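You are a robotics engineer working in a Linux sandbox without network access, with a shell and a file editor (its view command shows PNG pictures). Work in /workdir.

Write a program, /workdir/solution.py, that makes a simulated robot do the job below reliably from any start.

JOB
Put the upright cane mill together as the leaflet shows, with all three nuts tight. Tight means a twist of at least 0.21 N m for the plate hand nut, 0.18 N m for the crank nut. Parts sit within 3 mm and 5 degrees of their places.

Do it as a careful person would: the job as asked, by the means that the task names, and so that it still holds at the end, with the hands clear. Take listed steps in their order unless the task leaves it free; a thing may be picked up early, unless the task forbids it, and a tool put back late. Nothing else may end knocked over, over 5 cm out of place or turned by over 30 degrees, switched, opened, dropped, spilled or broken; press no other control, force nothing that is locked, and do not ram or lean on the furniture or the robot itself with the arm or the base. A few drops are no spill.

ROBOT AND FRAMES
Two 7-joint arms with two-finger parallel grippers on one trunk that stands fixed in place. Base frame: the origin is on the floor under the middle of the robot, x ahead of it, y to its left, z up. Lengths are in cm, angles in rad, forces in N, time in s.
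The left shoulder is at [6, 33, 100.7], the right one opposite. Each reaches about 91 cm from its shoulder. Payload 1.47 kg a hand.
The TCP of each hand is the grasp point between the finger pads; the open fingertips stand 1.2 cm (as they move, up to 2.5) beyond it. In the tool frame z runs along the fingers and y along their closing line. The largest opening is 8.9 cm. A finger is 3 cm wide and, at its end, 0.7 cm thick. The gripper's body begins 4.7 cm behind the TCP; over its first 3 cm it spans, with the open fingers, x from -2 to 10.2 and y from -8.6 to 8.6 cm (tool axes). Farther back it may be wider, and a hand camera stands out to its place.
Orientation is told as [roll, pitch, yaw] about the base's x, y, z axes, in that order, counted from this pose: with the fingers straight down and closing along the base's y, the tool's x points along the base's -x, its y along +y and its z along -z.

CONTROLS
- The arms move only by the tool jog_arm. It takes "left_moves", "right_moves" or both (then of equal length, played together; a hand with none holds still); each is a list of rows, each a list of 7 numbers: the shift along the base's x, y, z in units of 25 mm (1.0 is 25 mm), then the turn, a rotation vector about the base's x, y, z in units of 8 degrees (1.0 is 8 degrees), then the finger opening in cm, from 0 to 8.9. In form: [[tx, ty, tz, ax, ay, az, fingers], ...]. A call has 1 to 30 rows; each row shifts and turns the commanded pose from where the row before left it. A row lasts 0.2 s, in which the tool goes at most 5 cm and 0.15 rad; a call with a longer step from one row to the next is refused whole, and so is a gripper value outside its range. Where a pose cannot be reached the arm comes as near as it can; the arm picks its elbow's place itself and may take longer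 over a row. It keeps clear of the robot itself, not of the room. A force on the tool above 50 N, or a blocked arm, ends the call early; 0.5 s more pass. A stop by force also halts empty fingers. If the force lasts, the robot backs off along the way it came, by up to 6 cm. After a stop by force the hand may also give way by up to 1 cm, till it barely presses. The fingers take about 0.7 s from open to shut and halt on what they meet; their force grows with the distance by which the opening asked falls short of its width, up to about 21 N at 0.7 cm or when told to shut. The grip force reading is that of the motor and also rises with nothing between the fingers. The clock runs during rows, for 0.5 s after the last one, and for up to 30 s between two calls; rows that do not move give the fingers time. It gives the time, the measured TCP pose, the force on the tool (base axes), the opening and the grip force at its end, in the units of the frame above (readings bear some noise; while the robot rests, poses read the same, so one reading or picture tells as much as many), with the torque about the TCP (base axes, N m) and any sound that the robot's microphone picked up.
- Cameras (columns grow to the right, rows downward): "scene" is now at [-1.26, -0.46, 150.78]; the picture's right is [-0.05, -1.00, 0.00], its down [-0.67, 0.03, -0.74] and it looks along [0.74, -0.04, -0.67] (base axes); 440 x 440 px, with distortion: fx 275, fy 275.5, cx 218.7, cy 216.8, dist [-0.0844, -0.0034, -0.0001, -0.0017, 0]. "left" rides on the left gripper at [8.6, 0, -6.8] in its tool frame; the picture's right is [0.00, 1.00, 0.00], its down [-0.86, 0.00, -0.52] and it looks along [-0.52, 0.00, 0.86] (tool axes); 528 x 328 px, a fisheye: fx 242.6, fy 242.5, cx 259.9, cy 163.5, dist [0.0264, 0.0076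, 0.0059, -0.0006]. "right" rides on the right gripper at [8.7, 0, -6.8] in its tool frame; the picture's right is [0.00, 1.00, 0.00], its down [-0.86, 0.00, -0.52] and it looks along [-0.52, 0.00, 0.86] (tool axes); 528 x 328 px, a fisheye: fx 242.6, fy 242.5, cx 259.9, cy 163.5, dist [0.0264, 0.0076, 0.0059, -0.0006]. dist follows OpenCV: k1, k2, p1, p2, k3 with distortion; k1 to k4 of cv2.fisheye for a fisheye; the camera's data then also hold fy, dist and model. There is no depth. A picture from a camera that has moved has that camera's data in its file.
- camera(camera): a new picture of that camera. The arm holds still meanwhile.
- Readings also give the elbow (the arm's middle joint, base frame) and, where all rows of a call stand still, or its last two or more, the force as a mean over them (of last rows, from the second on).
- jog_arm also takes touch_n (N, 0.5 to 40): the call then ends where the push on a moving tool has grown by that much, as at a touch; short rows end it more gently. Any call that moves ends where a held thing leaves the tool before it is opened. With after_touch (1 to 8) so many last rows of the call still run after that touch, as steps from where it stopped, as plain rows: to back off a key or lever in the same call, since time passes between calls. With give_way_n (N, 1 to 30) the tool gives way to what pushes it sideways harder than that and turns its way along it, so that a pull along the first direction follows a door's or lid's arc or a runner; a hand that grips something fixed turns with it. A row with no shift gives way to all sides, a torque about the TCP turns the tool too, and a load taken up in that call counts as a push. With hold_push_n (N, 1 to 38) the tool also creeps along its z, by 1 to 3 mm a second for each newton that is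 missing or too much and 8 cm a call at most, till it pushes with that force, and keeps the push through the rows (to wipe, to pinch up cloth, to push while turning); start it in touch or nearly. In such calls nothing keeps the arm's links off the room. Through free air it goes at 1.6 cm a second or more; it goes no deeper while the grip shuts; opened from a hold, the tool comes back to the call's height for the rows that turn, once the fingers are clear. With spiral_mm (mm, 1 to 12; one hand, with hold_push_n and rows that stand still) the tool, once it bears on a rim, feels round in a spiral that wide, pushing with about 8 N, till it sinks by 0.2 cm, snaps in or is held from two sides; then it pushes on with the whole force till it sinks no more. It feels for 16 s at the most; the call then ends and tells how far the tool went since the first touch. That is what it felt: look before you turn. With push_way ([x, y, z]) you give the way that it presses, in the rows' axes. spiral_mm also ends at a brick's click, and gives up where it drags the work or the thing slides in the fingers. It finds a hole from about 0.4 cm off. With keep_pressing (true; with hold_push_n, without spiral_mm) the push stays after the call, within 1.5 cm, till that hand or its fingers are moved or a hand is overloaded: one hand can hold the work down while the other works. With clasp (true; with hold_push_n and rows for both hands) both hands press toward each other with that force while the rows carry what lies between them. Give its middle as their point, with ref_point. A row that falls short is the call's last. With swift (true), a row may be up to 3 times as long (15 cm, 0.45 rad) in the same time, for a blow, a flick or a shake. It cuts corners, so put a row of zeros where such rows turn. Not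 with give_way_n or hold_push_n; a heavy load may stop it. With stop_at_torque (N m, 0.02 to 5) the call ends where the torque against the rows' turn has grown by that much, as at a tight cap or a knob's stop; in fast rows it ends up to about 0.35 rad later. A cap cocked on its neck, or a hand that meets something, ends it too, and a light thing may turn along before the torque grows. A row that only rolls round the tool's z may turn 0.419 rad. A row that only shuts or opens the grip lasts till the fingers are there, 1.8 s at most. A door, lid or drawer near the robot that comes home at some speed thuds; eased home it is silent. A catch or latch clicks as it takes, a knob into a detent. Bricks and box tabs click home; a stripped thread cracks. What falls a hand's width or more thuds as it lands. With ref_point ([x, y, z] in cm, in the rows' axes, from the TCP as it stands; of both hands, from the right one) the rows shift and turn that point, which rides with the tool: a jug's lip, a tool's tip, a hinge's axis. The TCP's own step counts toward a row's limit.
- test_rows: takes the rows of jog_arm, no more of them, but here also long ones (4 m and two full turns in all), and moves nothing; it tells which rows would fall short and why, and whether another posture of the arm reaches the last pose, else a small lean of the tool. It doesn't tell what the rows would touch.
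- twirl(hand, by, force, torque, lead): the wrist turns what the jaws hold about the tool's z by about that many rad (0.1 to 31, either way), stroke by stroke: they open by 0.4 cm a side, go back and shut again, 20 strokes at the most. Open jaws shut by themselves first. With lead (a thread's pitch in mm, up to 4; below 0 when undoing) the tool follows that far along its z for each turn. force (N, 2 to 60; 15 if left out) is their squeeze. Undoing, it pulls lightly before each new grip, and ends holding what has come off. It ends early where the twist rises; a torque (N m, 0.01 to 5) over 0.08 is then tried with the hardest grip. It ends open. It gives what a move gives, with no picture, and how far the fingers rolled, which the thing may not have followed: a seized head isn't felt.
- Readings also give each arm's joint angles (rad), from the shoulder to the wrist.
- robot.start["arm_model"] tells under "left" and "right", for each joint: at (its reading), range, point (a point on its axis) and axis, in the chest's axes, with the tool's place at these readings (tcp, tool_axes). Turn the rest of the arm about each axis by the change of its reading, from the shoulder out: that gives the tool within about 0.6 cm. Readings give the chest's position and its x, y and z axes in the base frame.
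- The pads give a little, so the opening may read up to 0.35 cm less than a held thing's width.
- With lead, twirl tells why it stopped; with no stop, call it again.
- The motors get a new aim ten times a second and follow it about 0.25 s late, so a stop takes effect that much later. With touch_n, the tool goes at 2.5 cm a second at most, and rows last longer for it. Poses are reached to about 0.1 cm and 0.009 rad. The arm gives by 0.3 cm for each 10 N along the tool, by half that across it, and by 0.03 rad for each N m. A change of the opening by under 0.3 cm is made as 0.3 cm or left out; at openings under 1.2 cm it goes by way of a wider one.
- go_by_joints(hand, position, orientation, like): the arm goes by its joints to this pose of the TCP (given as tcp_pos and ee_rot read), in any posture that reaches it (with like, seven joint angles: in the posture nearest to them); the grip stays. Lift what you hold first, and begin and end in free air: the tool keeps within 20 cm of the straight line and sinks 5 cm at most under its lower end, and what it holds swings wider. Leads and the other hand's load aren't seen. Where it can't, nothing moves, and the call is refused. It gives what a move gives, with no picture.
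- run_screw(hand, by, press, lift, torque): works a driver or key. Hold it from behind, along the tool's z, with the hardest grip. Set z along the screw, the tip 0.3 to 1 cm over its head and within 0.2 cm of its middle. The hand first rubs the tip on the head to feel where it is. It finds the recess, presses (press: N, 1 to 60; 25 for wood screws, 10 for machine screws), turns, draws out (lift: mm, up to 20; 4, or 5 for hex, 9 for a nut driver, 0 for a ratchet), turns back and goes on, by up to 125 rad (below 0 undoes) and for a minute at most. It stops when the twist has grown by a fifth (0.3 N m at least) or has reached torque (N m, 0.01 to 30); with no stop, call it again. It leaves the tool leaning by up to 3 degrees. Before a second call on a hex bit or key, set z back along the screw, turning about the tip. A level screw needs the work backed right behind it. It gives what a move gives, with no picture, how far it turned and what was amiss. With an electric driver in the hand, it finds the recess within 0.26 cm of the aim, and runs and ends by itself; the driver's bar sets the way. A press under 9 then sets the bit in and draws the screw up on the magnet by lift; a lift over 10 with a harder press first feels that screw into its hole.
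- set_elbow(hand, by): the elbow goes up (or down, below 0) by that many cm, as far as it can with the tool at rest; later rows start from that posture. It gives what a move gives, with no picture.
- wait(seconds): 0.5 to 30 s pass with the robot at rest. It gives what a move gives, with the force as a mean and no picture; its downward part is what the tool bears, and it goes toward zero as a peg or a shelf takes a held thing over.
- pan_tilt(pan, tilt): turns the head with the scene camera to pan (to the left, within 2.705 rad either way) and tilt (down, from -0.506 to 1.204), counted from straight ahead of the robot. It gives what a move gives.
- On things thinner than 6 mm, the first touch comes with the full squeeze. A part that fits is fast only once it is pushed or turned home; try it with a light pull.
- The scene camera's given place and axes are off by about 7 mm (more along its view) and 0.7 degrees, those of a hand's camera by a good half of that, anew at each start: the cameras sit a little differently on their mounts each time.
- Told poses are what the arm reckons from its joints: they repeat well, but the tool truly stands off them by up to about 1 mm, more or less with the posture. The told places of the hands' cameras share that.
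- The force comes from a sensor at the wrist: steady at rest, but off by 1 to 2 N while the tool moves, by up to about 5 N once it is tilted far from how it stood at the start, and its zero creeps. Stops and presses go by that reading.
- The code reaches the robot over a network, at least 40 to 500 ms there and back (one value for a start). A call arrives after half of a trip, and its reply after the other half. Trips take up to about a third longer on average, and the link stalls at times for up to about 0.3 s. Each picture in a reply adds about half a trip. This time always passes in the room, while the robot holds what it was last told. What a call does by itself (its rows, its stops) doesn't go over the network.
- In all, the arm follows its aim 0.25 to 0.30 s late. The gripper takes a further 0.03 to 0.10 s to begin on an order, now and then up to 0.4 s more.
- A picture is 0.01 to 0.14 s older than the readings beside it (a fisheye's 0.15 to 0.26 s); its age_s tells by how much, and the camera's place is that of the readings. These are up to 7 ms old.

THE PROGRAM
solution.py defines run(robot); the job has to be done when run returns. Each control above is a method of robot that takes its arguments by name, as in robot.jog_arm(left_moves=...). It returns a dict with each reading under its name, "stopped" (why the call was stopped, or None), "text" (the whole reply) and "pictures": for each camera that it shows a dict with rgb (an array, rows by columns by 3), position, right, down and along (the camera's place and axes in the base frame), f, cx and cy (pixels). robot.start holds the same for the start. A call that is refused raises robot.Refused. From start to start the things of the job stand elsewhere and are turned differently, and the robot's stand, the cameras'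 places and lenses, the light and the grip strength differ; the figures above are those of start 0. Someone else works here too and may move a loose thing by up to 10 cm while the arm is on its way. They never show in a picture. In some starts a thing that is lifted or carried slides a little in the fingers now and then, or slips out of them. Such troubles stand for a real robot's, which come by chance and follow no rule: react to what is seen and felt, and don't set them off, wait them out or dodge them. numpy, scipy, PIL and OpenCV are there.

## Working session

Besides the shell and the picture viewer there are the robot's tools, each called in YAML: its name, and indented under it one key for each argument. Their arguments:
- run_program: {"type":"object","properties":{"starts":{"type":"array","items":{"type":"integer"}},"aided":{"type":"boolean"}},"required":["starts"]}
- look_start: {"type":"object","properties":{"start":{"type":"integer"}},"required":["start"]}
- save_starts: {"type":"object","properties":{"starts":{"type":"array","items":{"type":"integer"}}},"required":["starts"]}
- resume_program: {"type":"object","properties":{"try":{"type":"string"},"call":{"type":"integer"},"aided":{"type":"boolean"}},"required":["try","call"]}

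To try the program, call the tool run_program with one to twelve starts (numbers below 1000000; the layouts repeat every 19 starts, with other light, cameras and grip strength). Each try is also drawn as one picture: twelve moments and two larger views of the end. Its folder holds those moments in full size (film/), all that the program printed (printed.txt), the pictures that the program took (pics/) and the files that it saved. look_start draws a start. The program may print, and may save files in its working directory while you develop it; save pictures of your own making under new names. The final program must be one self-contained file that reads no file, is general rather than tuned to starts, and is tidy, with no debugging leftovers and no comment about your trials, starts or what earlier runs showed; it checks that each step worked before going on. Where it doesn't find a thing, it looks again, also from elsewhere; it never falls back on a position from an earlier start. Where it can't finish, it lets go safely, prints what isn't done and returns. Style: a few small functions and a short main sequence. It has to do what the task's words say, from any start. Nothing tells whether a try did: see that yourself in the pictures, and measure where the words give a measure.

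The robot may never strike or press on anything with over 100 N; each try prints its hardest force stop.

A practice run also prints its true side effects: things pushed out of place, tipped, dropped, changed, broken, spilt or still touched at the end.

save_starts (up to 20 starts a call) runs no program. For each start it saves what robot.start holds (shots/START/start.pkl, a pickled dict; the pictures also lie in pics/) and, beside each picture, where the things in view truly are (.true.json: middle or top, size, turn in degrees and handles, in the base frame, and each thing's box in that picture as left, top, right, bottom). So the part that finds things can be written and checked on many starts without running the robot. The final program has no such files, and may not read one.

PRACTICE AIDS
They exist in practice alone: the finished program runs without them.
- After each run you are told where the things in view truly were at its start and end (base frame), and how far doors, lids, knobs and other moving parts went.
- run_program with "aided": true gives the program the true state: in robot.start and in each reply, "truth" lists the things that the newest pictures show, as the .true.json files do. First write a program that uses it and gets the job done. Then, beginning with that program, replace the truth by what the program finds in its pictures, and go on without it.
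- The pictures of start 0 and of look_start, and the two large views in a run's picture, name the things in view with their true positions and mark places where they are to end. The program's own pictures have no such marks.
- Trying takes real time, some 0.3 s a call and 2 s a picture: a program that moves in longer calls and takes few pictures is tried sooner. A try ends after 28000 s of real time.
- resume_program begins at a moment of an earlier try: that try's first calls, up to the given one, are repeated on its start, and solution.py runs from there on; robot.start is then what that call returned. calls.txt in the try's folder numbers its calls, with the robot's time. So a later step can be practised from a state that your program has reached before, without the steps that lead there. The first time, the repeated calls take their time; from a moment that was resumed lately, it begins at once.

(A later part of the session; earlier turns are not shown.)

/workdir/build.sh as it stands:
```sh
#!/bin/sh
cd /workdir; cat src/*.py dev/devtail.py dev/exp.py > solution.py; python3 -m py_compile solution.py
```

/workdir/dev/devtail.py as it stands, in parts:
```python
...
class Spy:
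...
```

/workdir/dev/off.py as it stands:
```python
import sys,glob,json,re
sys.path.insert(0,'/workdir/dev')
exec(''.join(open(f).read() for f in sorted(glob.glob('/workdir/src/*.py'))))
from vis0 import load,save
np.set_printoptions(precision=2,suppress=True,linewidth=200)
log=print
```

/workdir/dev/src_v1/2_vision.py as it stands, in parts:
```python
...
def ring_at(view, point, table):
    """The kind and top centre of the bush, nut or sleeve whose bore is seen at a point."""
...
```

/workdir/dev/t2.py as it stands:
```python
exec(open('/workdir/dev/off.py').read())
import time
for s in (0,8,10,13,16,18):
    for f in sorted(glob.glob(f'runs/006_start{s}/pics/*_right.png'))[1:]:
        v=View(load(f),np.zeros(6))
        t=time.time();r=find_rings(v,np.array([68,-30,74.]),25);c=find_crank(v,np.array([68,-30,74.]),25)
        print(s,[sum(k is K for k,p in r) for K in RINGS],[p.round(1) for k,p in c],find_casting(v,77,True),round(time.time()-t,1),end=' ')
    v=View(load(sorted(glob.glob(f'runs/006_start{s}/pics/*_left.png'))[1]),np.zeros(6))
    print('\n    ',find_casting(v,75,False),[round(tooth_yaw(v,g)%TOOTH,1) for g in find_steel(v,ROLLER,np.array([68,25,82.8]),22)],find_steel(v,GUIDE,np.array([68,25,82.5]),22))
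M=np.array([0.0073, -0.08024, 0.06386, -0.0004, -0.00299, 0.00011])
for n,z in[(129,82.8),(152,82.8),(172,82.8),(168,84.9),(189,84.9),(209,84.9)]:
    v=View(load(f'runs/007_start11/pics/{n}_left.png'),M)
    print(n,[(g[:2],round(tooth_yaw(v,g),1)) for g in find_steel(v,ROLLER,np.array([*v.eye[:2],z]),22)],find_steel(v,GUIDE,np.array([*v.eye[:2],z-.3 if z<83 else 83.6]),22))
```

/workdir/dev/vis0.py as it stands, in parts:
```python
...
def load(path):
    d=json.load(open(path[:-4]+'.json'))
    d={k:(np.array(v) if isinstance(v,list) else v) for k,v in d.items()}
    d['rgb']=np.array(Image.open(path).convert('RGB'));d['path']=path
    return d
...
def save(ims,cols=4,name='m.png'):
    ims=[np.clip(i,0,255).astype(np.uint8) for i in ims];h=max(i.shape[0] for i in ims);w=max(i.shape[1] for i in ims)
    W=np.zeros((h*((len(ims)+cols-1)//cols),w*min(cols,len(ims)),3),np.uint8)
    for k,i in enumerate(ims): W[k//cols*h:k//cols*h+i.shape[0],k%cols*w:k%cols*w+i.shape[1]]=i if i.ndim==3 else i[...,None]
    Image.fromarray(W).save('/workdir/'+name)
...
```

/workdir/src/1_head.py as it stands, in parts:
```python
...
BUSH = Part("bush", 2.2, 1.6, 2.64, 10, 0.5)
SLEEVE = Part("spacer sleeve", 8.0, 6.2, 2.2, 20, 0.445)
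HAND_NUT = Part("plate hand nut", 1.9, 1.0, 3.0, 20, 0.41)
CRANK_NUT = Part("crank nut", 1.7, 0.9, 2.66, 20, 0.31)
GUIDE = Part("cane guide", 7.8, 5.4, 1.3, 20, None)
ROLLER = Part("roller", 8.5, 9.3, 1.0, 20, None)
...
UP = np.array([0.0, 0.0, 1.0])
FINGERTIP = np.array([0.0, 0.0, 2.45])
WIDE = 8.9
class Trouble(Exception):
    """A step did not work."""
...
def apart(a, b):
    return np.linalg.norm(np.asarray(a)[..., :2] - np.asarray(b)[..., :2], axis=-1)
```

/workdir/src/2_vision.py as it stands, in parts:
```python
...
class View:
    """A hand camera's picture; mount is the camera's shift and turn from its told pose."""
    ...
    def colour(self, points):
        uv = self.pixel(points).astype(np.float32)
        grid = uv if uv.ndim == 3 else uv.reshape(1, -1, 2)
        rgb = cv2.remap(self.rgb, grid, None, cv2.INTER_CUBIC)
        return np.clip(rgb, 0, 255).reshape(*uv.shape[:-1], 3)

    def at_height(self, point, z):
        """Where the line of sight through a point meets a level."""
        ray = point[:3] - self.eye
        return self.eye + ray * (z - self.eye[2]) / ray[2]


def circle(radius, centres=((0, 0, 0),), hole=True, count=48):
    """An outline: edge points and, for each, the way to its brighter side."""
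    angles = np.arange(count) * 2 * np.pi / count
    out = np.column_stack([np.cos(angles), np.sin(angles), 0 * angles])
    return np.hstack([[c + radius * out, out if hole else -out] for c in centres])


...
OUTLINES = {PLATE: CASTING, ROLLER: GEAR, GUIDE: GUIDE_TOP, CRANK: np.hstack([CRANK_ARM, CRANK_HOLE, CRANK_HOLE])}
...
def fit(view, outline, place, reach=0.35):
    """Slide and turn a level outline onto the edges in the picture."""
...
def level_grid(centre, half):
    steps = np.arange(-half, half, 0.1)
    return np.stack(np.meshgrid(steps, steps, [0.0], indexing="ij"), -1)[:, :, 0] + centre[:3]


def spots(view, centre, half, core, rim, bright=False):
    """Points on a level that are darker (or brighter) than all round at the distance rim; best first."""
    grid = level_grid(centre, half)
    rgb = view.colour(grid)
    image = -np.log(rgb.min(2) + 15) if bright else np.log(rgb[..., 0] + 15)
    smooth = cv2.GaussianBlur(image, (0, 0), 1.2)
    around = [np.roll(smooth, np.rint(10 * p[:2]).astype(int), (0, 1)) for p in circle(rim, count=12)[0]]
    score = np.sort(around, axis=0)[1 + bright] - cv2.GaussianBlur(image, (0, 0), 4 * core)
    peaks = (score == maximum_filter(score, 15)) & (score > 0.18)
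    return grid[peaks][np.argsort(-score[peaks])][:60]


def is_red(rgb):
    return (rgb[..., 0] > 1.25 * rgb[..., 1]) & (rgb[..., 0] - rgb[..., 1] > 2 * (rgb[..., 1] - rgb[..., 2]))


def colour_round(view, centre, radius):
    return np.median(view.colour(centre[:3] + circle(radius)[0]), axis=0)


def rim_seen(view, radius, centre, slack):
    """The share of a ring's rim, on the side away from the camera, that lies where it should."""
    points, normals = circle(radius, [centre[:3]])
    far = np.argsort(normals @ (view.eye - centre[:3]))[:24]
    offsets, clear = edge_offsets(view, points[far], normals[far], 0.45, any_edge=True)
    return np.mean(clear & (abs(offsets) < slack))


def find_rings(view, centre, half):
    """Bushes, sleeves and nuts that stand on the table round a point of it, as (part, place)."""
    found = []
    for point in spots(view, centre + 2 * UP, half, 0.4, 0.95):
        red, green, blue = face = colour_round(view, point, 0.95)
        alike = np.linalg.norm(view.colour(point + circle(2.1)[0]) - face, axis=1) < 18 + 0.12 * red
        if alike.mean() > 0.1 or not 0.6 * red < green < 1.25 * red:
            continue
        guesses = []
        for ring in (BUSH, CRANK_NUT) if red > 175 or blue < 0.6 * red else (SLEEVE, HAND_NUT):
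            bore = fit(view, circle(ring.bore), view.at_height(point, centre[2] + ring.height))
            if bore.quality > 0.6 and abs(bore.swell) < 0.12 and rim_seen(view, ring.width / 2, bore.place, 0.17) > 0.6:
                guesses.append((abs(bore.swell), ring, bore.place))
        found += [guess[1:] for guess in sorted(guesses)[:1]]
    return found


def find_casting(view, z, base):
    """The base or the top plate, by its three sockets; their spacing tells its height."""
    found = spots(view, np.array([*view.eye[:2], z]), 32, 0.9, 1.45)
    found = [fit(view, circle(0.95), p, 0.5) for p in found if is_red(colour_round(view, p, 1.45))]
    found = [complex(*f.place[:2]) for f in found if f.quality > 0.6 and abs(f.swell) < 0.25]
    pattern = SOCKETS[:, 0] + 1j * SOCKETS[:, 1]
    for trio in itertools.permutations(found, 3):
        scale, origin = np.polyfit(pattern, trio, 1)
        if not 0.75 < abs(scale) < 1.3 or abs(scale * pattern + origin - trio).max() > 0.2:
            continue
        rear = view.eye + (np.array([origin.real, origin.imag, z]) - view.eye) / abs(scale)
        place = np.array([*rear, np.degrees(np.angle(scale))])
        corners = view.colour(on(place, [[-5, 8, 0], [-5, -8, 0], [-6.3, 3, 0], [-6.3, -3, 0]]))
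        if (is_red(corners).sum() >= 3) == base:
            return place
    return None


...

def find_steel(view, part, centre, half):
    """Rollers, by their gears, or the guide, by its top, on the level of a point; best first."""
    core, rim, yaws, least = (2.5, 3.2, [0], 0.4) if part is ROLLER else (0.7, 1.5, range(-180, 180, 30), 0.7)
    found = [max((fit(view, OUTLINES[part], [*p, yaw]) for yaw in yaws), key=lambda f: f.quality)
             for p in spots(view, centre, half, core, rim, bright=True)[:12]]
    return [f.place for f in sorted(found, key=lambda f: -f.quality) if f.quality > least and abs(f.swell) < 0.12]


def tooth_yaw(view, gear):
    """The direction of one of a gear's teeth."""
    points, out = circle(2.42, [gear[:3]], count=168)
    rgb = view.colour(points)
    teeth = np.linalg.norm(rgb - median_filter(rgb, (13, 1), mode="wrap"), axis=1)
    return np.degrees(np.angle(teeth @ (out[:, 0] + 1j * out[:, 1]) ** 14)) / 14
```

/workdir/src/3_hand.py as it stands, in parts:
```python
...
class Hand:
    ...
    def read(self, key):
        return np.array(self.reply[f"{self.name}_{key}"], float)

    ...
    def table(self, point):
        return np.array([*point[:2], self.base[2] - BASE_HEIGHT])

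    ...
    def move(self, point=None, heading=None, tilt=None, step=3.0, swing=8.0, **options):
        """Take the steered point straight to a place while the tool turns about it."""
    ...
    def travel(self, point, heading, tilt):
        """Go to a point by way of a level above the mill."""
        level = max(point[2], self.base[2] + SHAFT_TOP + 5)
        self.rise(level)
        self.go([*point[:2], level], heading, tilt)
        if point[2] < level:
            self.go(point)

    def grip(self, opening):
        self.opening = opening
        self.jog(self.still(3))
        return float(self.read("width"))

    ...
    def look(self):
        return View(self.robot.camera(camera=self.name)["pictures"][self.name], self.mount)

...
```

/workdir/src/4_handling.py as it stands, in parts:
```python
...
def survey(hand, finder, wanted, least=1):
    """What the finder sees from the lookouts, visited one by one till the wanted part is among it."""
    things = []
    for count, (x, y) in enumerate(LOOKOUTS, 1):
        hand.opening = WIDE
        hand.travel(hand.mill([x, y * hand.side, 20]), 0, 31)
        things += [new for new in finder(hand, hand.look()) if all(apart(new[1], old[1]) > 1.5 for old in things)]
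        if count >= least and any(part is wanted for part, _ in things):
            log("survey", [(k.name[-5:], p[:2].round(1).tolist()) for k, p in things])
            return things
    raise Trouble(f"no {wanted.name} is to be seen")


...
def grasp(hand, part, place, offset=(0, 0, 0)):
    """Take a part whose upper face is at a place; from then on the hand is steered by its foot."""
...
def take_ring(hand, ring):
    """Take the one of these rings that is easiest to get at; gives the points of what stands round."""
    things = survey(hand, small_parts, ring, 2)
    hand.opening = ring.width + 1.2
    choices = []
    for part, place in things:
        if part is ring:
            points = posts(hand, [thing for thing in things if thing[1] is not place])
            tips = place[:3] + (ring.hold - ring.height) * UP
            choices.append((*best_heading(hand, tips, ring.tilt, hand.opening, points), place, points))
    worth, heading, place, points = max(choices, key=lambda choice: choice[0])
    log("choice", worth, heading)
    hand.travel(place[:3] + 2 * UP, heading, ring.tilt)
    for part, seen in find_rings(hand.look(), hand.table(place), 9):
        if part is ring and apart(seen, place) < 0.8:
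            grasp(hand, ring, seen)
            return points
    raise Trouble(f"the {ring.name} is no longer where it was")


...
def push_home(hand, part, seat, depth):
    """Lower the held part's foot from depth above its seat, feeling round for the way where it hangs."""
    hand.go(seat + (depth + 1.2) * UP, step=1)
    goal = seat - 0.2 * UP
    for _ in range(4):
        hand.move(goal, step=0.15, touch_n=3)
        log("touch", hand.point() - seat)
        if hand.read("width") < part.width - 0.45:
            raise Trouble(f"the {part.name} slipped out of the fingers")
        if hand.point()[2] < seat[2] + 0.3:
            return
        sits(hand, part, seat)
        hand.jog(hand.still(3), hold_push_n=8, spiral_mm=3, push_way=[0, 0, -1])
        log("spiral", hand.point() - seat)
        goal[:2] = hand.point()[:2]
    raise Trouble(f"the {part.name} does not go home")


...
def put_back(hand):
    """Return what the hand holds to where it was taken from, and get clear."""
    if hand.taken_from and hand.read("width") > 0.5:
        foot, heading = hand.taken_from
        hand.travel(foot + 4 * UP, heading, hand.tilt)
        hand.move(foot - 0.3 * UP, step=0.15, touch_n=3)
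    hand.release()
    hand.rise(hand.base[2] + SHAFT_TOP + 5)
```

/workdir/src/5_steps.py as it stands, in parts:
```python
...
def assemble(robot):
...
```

View /workdir/m.png

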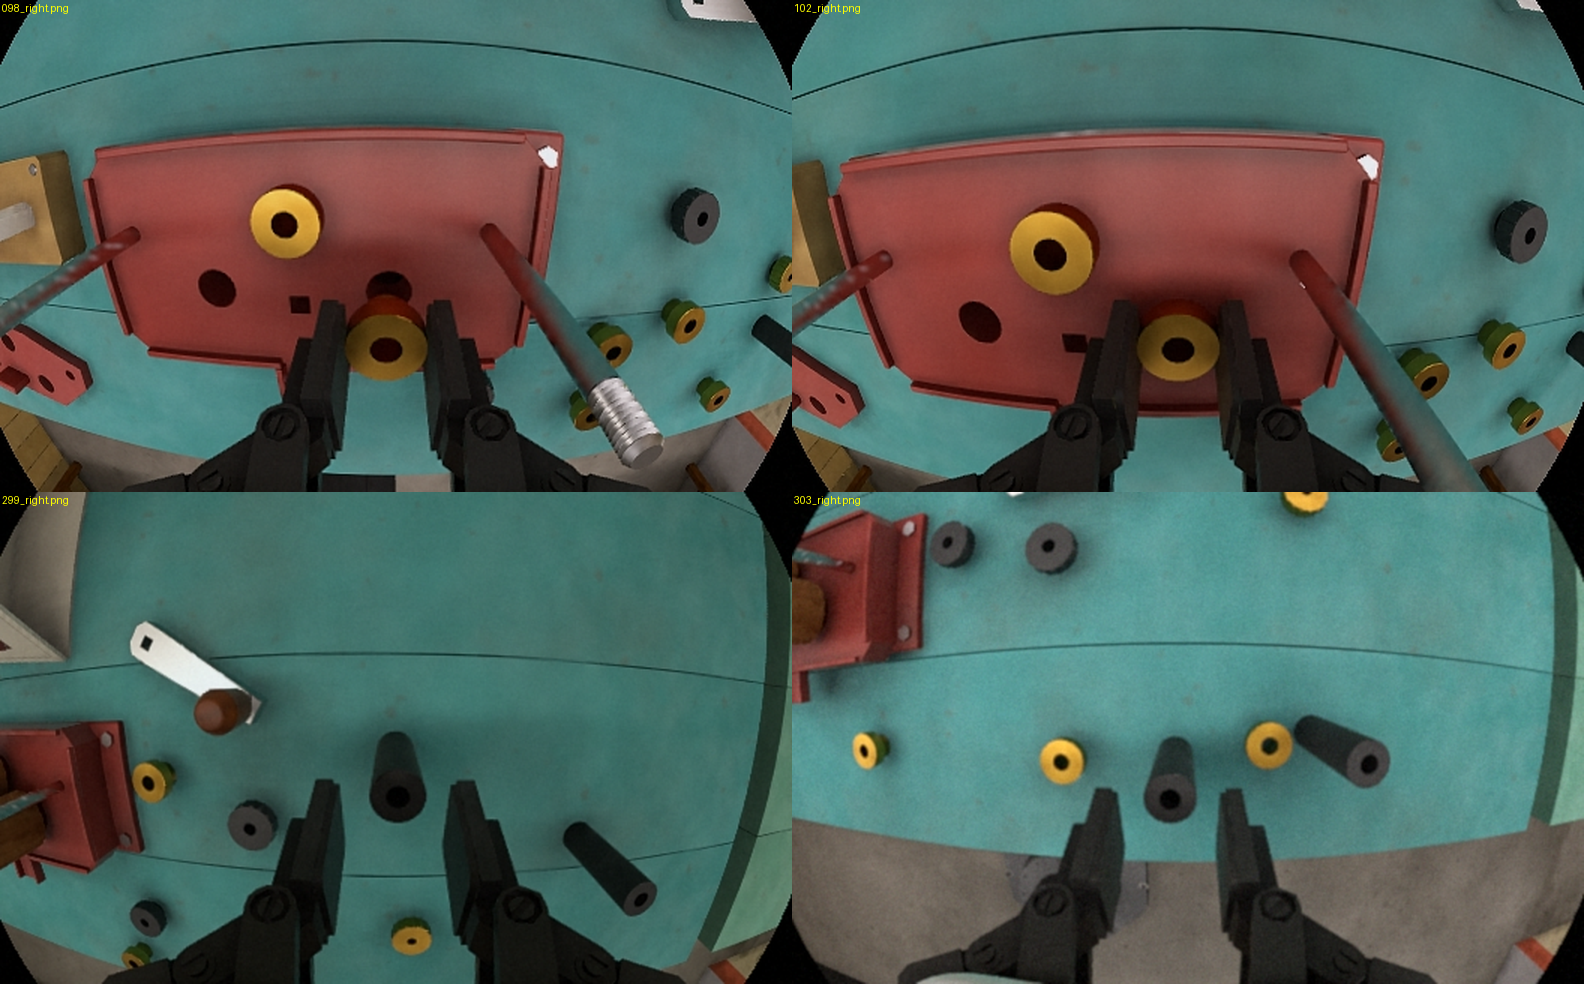

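```bash
cd /workdir && cat > dev/t3.py <<'E'
exec(open('/workdir/dev/off.py').read())
ims=[]
for s in (24,32,35,37,38):
    n=0
    for f in sorted(glob.glob(f'runs/017_start{s}/pics/*_left.png'))[9:]:
        v=View(load(f),np.zeros(6))
        if v.axes[2,2]<-.995 and n<5:
            n+=1
            if n in(2,3):
                c=np.array([68,26,82.8]);g=find_steel(v,ROLLER,np.array([*v.eye[:2],82.8]),24)
                print(f,v.eye,[p[:2] for p in g],[p for p in find_steel(v,GUIDE,np.array([*v.eye[:2],82.5]),24)])
                ims.append(v.colour(level_grid(c,18))[::-1,::-1][40:250])
save(ims,4)
E
python3 dev/t3.py
```

```text
runs/017_start24/pics/169_left.png [ 55.25  18.01 109.74] [array([70.88, 20.06]), array([70.88, 20.06]), array([70.9 , 36.97])] [array([66.93, -4.39, 82.5 , -1.07])]
runs/017_start24/pics/171_left.png [ 68.24  25.02 109.72] [array([70.83, 28.61]), array([70.77, 20.11]), array([70.87, 37.09])] []
runs/017_start32/pics/166_left.png [ 55.22  17.94 109.84] [array([71.38, 20.37])] [array([67.44, -4.17, 82.5 ,  1.24])]
runs/017_start32/pics/168_left.png [ 68.24  24.92 109.83] [array([71.22, 28.84]), array([71.2 , 20.26])] []
runs/017_start35/pics/195_left.png [ 55.3   17.89 109.76] [array([70.59, 20.64]), array([70.63, 29.1 ]), array([70.65, 37.57])] [array([66.64, -3.48, 82.5 ,  1.45])]
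runs/017_start35/pics/197_left.png [ 68.27  24.87 109.77] [array([70.65, 20.71]), array([70.67, 29.19])] []
runs/017_start37/pics/208_left.png [ 55.31  18.04 109.75] [array([71.27, 20.42]), array([71.29, 28.95]), array([71.29, 37.45])] [array([67.34, -3.99, 82.5 , -1.76])]
runs/017_start37/pics/210_left.png [ 68.28  25.07 109.74] [array([71.22, 28.94]), array([71.2 , 20.41]), array([71.16, 37.44])] []
runs/017_start38/pics/164_left.png [ 55.24  17.99 109.7 ] [array([71.3 , 20.61]), array([71.24, 29.2 ])] [array([67.57, -3.93, 82.5 ,  0.92])]
runs/017_start38/pics/166_left.png [ 68.3   24.95 109.66] [array([71.11, 29.05]), array([71.17, 20.47])] []
```

View /workdir/m.png

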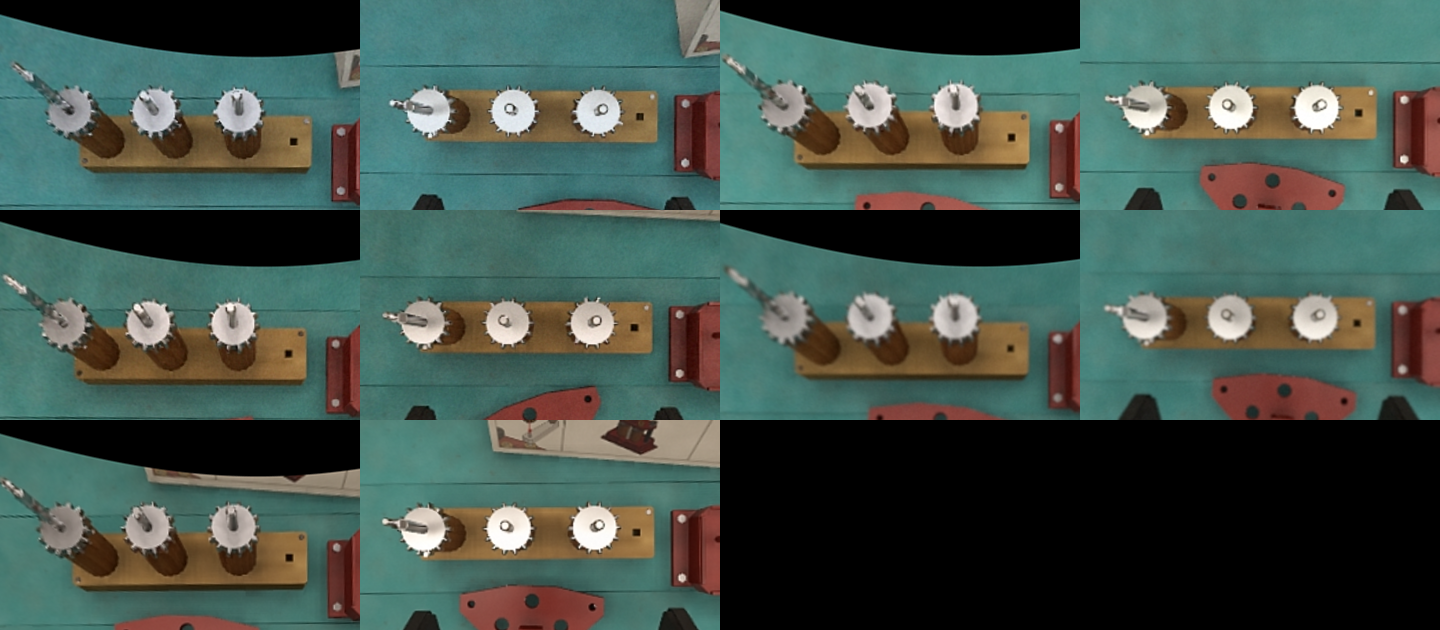

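```bash
cd /workdir && python3 - <<'E'
import re
p='src/2_vision.py';s=open(p).read()
a=s.index('def spots(');b=s.index('def is_red')
s=s[:a]+'''def peaks(grid, score, least):
    """The points of a grid where a score peaks; best first."""
    found = (score == maximum_filter(score, 15)) & (score > least)
    return grid[found][np.argsort(-score[found])][:60]


def spots(view, centre, half, core, rim):
    """Points on a level that are darker than all round at the distance rim."""
    grid = level_grid(centre, half)
    image = np.log(view.colour(grid)[..., 0] + 15)
    smooth = cv2.GaussianBlur(image, (0, 0), 1.2)
    around = [np.roll(smooth, np.rint(10 * p[:2]).astype(int), (0, 1)) for p in circle(rim, count=12)[0]]
    return peaks(grid, np.sort(around, axis=0)[1] - cv2.GaussianBlur(image, (0, 0), 4 * core), 0.18)


'''+s[b:]
a=s.index('def find_steel(');b=s.index('def tooth_yaw')
s=s[:a]+'''def find_steel(view, part, centre, half):
    """Rollers, by their gears, or the guide, by its top, on the level of a point."""
    core, yaws, least = (2.2, [0], 0.4) if part is ROLLER else (0.7, range(-180, 180, 30), 0.7)
    grid = level_grid(centre, half)
    rgb = view.colour(grid)
    steel = np.clip((2 * rgb.min(2) - rgb.max(2)) / 120, 0, 1)
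    radii = apart(level_grid(UP, 3), UP)
    inside, outside = radii < core, abs(radii - core - 0.4) < 0.4
    score = cv2.filter2D(steel, -1, inside / inside.sum() - outside / outside.sum())
    found = [max((fit(view, OUTLINES[part], [*p, yaw]) for yaw in yaws), key=lambda f: f.quality)
             for p in peaks(grid, score, 0.35)[:8]]
    return [f.place for f in found if f.quality > least and abs(f.swell) < 0.12]


'''+s[b:]
a=s.index('def find_rings(');b=s.index('def find_casting')
s=s[:a]+'''def ring_at(view, ring, point):
    """The fit of a ring's bore near a point, if bore and rim are both as wide as they should be."""
    bore = fit(view, circle(ring.bore), point)
    if bore.quality > 0.6 and abs(bore.swell) < 0.12 and rim_seen(view, ring.width / 2, bore.place, 0.17) > 0.6:
        return bore
    return None


def find_rings(view, centre, half):
    """Bushes, sleeves and nuts that stand on the table round a point of it, as (part, place)."""
    found = []
    for level, rings in (2, (BUSH, CRANK_NUT, HAND_NUT)), (8, (SLEEVE,)):
        for point in spots(view, centre + level * UP, half, 0.4, 0.85):
            red, green, blue = face = colour_round(view, point, 0.85)
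            alike = np.linalg.norm(view.colour(point + circle(2.1)[0]) - face, axis=1) < 12 + 0.15 * red
            if alike.mean() > 0.25 or not 0.6 * red < green < 1.25 * red:
                continue
            brass = red > 175 or blue < 0.6 * red
            bores = {ring: ring_at(view, ring, view.at_height(point, centre[2] + ring.height))
                     for ring in rings if brass == (ring in (BUSH, CRANK_NUT))}
            found += [(abs(bore.swell), ring, bore.place) for ring, bore in bores.items() if bore]
    kept = []
    for _, ring, place in sorted(found, key=lambda guess: guess[0]):
        if all(apart(view.at_height(place, other[2]), other) > 1 for _, other in kept):
            kept.append((ring, place))
    return kept


'''+s[b:]
open(p,'w').write(s)
E
python3 dev/t3.py; python3 dev/t2.py | cut -c1-420; cat > dev/t4.py <<'E'
exec(open('/workdir/dev/off.py').read())
for s in (24,32,37,38):
    f=sorted(glob.glob(f'runs/017_start{s}/pics/*_right.png'))[-1]
    v=View(load(f),np.zeros(6))
    print(s,[(k.name,p[:2]) for k,p in find_rings(v,np.array([*v.eye[:2],74]),16)])
E
python3 dev/t4.py
```

```text
runs/017_start24/pics/169_left.png [ 55.25  18.01 109.74] [array([70.88, 20.06]), array([70.89, 28.53]), array([70.9 , 36.97])] [array([66.93, -4.39, 82.5 , -1.38])]
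runs/017_start24/pics/171_left.png [ 68.24  25.02 109.72] [array([70.83, 28.61]), array([70.77, 20.11]), array([70.87, 37.09])] []
runs/017_start32/pics/166_left.png [ 55.22  17.94 109.84] [array([71.38, 20.37]), array([71.4 , 28.97]), array([71.39, 37.59])] [array([67.44, -4.17, 82.5 ,  1.21])]
runs/017_start32/pics/168_left.png [ 68.24  24.92 109.83] [array([71.22, 28.84]), array([71.2 , 20.26]), array([71.24, 37.43])] []
runs/017_start35/pics/195_left.png [ 55.3   17.89 109.76] [array([70.59, 20.64]), array([70.63, 29.1 ]), array([70.65, 37.57])] [array([66.64, -3.48, 82.5 ,  1.55])]
runs/017_start35/pics/197_left.png [ 68.27  24.87 109.77] [array([70.67, 29.19]), array([70.65, 20.71]), array([70.7 , 37.65])] []
runs/017_start37/pics/208_left.png [ 55.31  18.04 109.75] [array([71.27, 20.42]), array([71.29, 28.95]), array([71.29, 37.46])] [array([67.34, -3.99, 82.5 , -1.74])]
runs/017_start37/pics/210_left.png [ 68.28  25.07 109.74] [array([71.22, 28.94]), array([71.2 , 20.41]), array([71.23, 37.47])] []
runs/017_start38/pics/164_left.png [ 55.24  17.99 109.7 ] [array([71.3 , 20.61]), array([71.24, 29.19]), array([71.17, 37.77])] [array([67.57, -3.93, 82.5 ,  1.2 ])]
runs/017_start38/pics/166_left.png [ 68.3   24.95 109.66] [array([71.11, 29.05]), array([71.17, 20.47]), array([71.02, 37.62])] []
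0 [7, 2, 2, 1] [array([  78.3,  -18. ,   75.2, -121.2])] [70.42 -2.58 76.62 -0.02] 0.4 0 [5, 2, 1, 1] [array([  78.6,  -18.1,   75.2, -120.9])] None 0.3 
     [62.77 27.   74.48 -2.22] [np.float64(12.1), np.float64(12.2), np.float64(12.6)] [array([71.04, 14.05, 82.5 , -0.81])]
8 [6, 2, 2, 1] [array([ 76. , -23.9,  75.2, -81.9])] [70.97 -3.11 76.34  0.32] 0.3 8 [6, 2, 2, 1] [array([ 76.3, -24.1,  75.2, -82.5])] None 0.4 
     [63.23 25.4  74.99 10.13] [np.float64(12.7), np.float64(13.5), np.float64(12.7)] [array([71.51, 14.16, 82.5 , -0.55])]
10 [6, 2, 2, 1] [] [70.42 -3.04 77.    0.24] 0.4 10 [5, 2, 2, 1] [array([ 81.9, -22.7,  75.2, -79.6])] None 0.3 
     [ 59.74  25.75  74.96 -11.93] [np.float64(12.8), np.float64(12.1), np.float64(12.4)] [array([70.72, 14.05, 82.5 , -2.1 ])]
13 [6, 2, 2, 2] [array([ 77. , -21.7,  75.2, -98.4])] [71.47 -2.89 76.87 -0.36] 0.4 13 [5, 1, 1, 2] [array([ 77.3, -21.8,  75.2, -98.3])] None 0.3 
     [62.32 24.56 75.09 -7.16] [np.float64(14.3), np.float64(13.2), np.float64(12.5)] []
16 [6, 2, 2, 1] [] [69.92 -3.25 77.61 -0.36] 0.4 16 [6, 2, 2, 1] [array([  85.7,  -21.7,   75.2, -103.9])] None 0.4 
     [59.16 27.44 74.2  19.7 ] [np.float64(11.8), np.float64(11.3), np.float64(13.7)] [array([69.93, 14.64, 82.5 ,  1.81])]
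18 [7, 2, 2, 1] [array([ 78.8, -10.5,  75.2, -94.5])] [70.94 -2.5  77.29 -0.31] 0.3 18 [5, 2, 2, 1] [array([ 78.8, -10.5,  75.2, -94.6])] None 0.4 
     [62.32 22.75 75.66 -5.37] [np.float64(13.3), np.float64(12.7), np.float64(13.1)] []
129 [(array([71.04, 20.56]), np.float64(12.8)), (array([71.06, 29.06]), np.float64(-12.9)), (array([71.09, 37.56]), np.float64(12.2))] [array([71.01, 14.3 , 82.5 ,  0.89])]
152 [(array([70.94, 29.03]), np.float64(12.1)), (array([70.97, 37.56]), np.float64(12.4)), (array([70.92, 20.5 ]), np.float64(11.8))] []
172 [(array([70.94, 20.53]), np.float64(-12.8)), (array([70.96, 29.05]), np.float64(12.1))] []
168 [(array([70.68, -2.99]), np.float64(12.4))] [array([66.79, -2.91, 83.6 , -0.05])]
189 [(array([67.46, -6.7 ]), np.float64(-0.8)), (array([70.65, -2.97]), np.float64(10.3))] [array([66.78, -2.93, 83.6 ,  0.7 ])]
209 [(array([67.5 ,  0.95]), np.float64(0.5)), (array([67.44, -6.73]), np.float64(-1.4)), (array([70.62, -2.99]), np.float64(11.0))] [array([66.75, -2.92, 83.6 ,  1.12])]
24 [('spacer sleeve', array([ 56.47, -32.33])), ('spacer sleeve', array([ 57.84, -40.72])), ('plate hand nut', array([ 68.83, -25.22])), ('bush', array([ 56.39, -25.87])), ('plate hand nut', array([ 70.16, -18.18])), ('bush', array([ 57.36, -37.67]))]
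32 [('spacer sleeve', array([ 68.24, -43.21])), ('spacer sleeve', array([ 60.71, -44.87])), ('bush', array([ 65.42, -41.27])), ('crank nut', array([ 77.28, -34.87]))]
37 [('spacer sleeve', array([ 60.94, -36.4 ])), ('bush', array([ 64.65, -31.45])), ('plate hand nut', array([ 67.06, -24.61])), ('crank nut', array([ 69.12, -37.01]))]
38 [('plate hand nut', array([ 67.59, -24.91])), ('spacer sleeve', array([ 65.72, -47.23])), ('bush', array([ 70.43, -17.88])), ('spacer sleeve', array([ 72.23, -33.99])), ('bush', array([ 79.34, -18.81]))]
```

```bash
cd /workdir && python3 - <<'E'
p='src/2_vision.py';s=open(p).read()
s=s.replace('''    for level, rings in (2, (BUSH, CRANK_NUT, HAND_NUT)), (8, (SLEEVE,)):''','''    for level, flank, rings in (2, 0.1, (BUSH, CRANK_NUT, HAND_NUT)), (8, 0.25, (SLEEVE,)):''')
s=s.replace('''< 12 + 0.15 * red
            if alike.mean() > 0.25 or''','''< 12 + 0.17 * red
            if alike.mean() > flank or''')
open(p,'w').write(s)
E
python3 dev/t2.py | grep -E "^[0-9]+ \[[0-9]" | sed 's/\[array[^]]*\]*)\]//g' | cut -c1-120; python3 dev/t4.py | cut -c1-300
cat > dev/t5.py <<'E'
exec(open('/workdir/dev/off.py').read())
ims=[]
fs=[sorted(glob.glob(f'runs/006_start{s}/pics/*_left.png'))[1] for s in (0,8,10,13,16,18)]+[sorted(glob.glob(f'runs/017_start{s}/pics/*_left.png'))[9] for s in (24,32,35,37,38)]
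for f in fs:
    v=View(load(f),np.zeros(6));c=np.array([71,14.2,82.5])
    print(v.eye,v.colour(c),find_steel(v,GUIDE,np.array([*v.eye[:2],82.5]),24))
    ims.append(cv2.resize(v.colour(level_grid(c,4))[::-1,::-1],None,fx=2,fy=2))
save(ims,6)
E
python3 dev/t5.py
```

```text
0 [6, 2, 2, 1]  [70.42 -2.58 76.62 -0.02] 0.4 0 [4, 2, 1, 1]  None 0.3 
8 [6, 2, 2, 1]  [70.97 -3.11 76.34  0.32] 0.3 8 [5, 2, 2, 1]  None 0.4 
10 [6, 2, 2, 1] [] [70.42 -3.04 77.    0.24] 0.4 10 [4, 2, 2, 1]  None 0.3 
13 [6, 2, 2, 1]  [71.47 -2.89 76.87 -0.36] 0.4 13 [5, 1, 1, 1]  None 0.3 
16 [6, 2, 2, 1] [] [69.92 -3.25 77.61 -0.36] 0.4 16 [5, 2, 2, 1]  None 0.4 
18 [6, 2, 2, 1]  [70.94 -2.5  77.29 -0.31] 0.4 18 [4, 2, 2, 1]  None 0.4 
24 [('spacer sleeve', array([ 56.47, -32.33])), ('spacer sleeve', array([ 57.84, -40.72])), ('plate hand nut', array([ 68.83, -25.22])), ('bush', array([ 56.39, -25.87])), ('plate hand nut', array([ 70.16, -18.18])), ('bush', array([ 57.36, -37.67]))]
32 [('spacer sleeve', array([ 68.24, -43.21])), ('spacer sleeve', array([ 60.71, -44.87])), ('bush', array([ 65.42, -41.27])), ('crank nut', array([ 77.28, -34.87]))]
37 [('spacer sleeve', array([ 60.94, -36.4 ])), ('bush', array([ 64.65, -31.45])), ('plate hand nut', array([ 67.06, -24.61])), ('crank nut', array([ 69.12, -37.01]))]
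38 [('plate hand nut', array([ 67.59, -24.91])), ('spacer sleeve', array([ 65.72, -47.23])), ('bush', array([ 70.43, -17.88])), ('spacer sleeve', array([ 72.23, -33.99]))]
[ 55.87  24.9  110.33] [237.08 230.9  209.27] [array([71.04, 14.05, 82.5 , -0.75])]
[ 55.89  24.78 110.24] [224.83 220.86 204.54] [array([71.51, 14.16, 82.5 , -0.68])]
[ 55.96  24.89 110.25] [253.73 223.8  197.1 ] [array([70.72, 14.04, 82.5 , -2.08])]
[ 55.91  24.87 110.31] [255. 255. 255.] []
[ 55.96  24.88 110.2 ] [120.15 176.21 162.79] [array([69.93, 14.64, 82.5 ,  1.76])]
[ 55.85  24.91 110.32] [244.54 237.54 220.42] []
[ 55.17  17.82 109.7 ] [216.63 220.03 217.  ] [array([70.76, 13.78, 82.5 ,  0.95])]
[ 55.19  17.9  109.93] [236.61 223.14 203.86] [array([71.28, 13.94, 82.5 , -0.97])]
[ 55.24  17.91 109.81] [241.23 231.5  214.05] [array([70.48, 14.36, 82.5 ,  1.39])]
[ 55.22  17.88 109.85] [201.84 190.74 173.74] [array([71.18, 14.08, 82.5 ,  1.18])]
[ 55.19  17.84 109.68] [229.52 214.53 193.63] [array([71.19, 14.24, 82.5 ,  0.09])]
```

View /workdir/m.png

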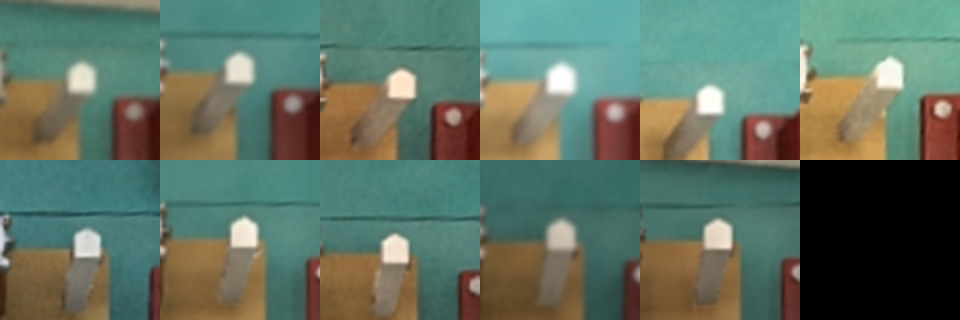

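```bash
cd /workdir && python3 - <<'E'
p='src/2_vision.py';s=open(p).read()
s=s.replace("steel = np.clip((2 * rgb.min(2) - rgb.max(2)) / 120, 0, 1)","steel = (2 * rgb.min(2) - rgb.max(2)).clip(0)")
s=s.replace("peaks(grid, score, 0.35)[:8]","peaks(grid, score, 35)[:16]")
open(p,'w').write(s)
p='src/4_handling.py';s=open(p).read()
s=s.replace('''    for part, seen in find_rings(hand.look(), hand.table(place), 9):
        if part is ring and apart(seen, place) < 0.8:
            grasp(hand, ring, seen)
            return points
    raise Trouble(f"the {ring.name} is no longer where it was")
''','''    seen = ring_at(hand.look(), ring, place)
    if not seen:
        raise Trouble(f"the {ring.name} is no longer where it was")
    grasp(hand, ring, seen.place)
    return points
''')
s=s.replace("if hand.point()[2] < seat[2] + 0.3:","if hand.point()[2] < seat[2] + min(0.6, 0.6 * depth):")
s=s.replace('''        foot, heading = hand.taken_from
        hand.travel(foot + 4 * UP, heading, hand.tilt)
''','''        foot, heading = hand.taken_from
        hand.move(hand.point() + 3 * UP, step=0.5)
        hand.travel(foot + 4 * UP, heading, hand.tilt)
''')
s=s.replace('''    log("survey", [(k.name[-5:], p[:2].round(1).tolist()) for k, p in things])''','''    log("survey", count, "".join(k.name[-5] for k, p in things))''').replace('k.name[-5]','k.name[0]')
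open(p,'w').write(s)
open('dev/exp.py','w').write('''_attempt=attempt
def attempt(step,hand,*details):
    try: _attempt(step,hand,*details)
    except (Trouble,hand.robot.Refused) as t:
        log('SKIP',t);hand.grip(6);hand.rider=FINGERTIP;hand.taken_from=None;hand.move(hand.point()+8*UP)
_put_back=put_back
def put_back(hand):
    lost=hand.taken_from and hand.read('width')<.5
    _put_back(hand)
    if lost:
        hand.grip(WIDE);hand.look()
        t=hand.robot.truth;t=t['things'] if isinstance(t,dict) else (t or [])
        for x in t:
            if apart(x['centre'],hand.point())<7 or x['tilt']>8: log('TRUTH',x['name'],x['centre'],x['yaw'],x['tilt'],x['foot_top_z'])
def run(robot):
    try: assemble(Spy(robot))
    except Trouble as t: print('GAVE UP',t)
''')
E
python3 dev/t5.py | cut -c50-; tail -3 runs/017_start29/log.txt | cut -c1-200; ./build.sh
```

```text
ray([71.04, 14.05, 82.5 , -0.83])]
ray([71.51, 14.15, 82.5 , -0.91])]
ray([70.72, 14.04, 82.5 , -2.05])]
0.99, 14.08, 82.5 , -1.66])]
ray([69.93, 14.64, 82.5 ,  1.8 ])]
ray([71.26, 13.67, 82.5 ,  0.02])]
ray([70.76, 13.78, 82.5 ,  1.  ])]
ray([71.28, 13.94, 82.5 , -0.83])]
ray([70.48, 14.36, 82.5 ,  1.39])]
ray([71.18, 14.08, 82.5 ,  1.18])]
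ray([71.19, 14.24, 82.5 ,  0.13])]
spiral [-0.19 -0.15  0.34]
TROUBLE the bush does not go home 91
  #92 jog r t211.3 [66.38 -6.88 99.3] [0.004 0.154 3.137] F[-0.2 -0.4 -0.5] T[0.07 -0.02 0.0] w2.55 g26.8 
```

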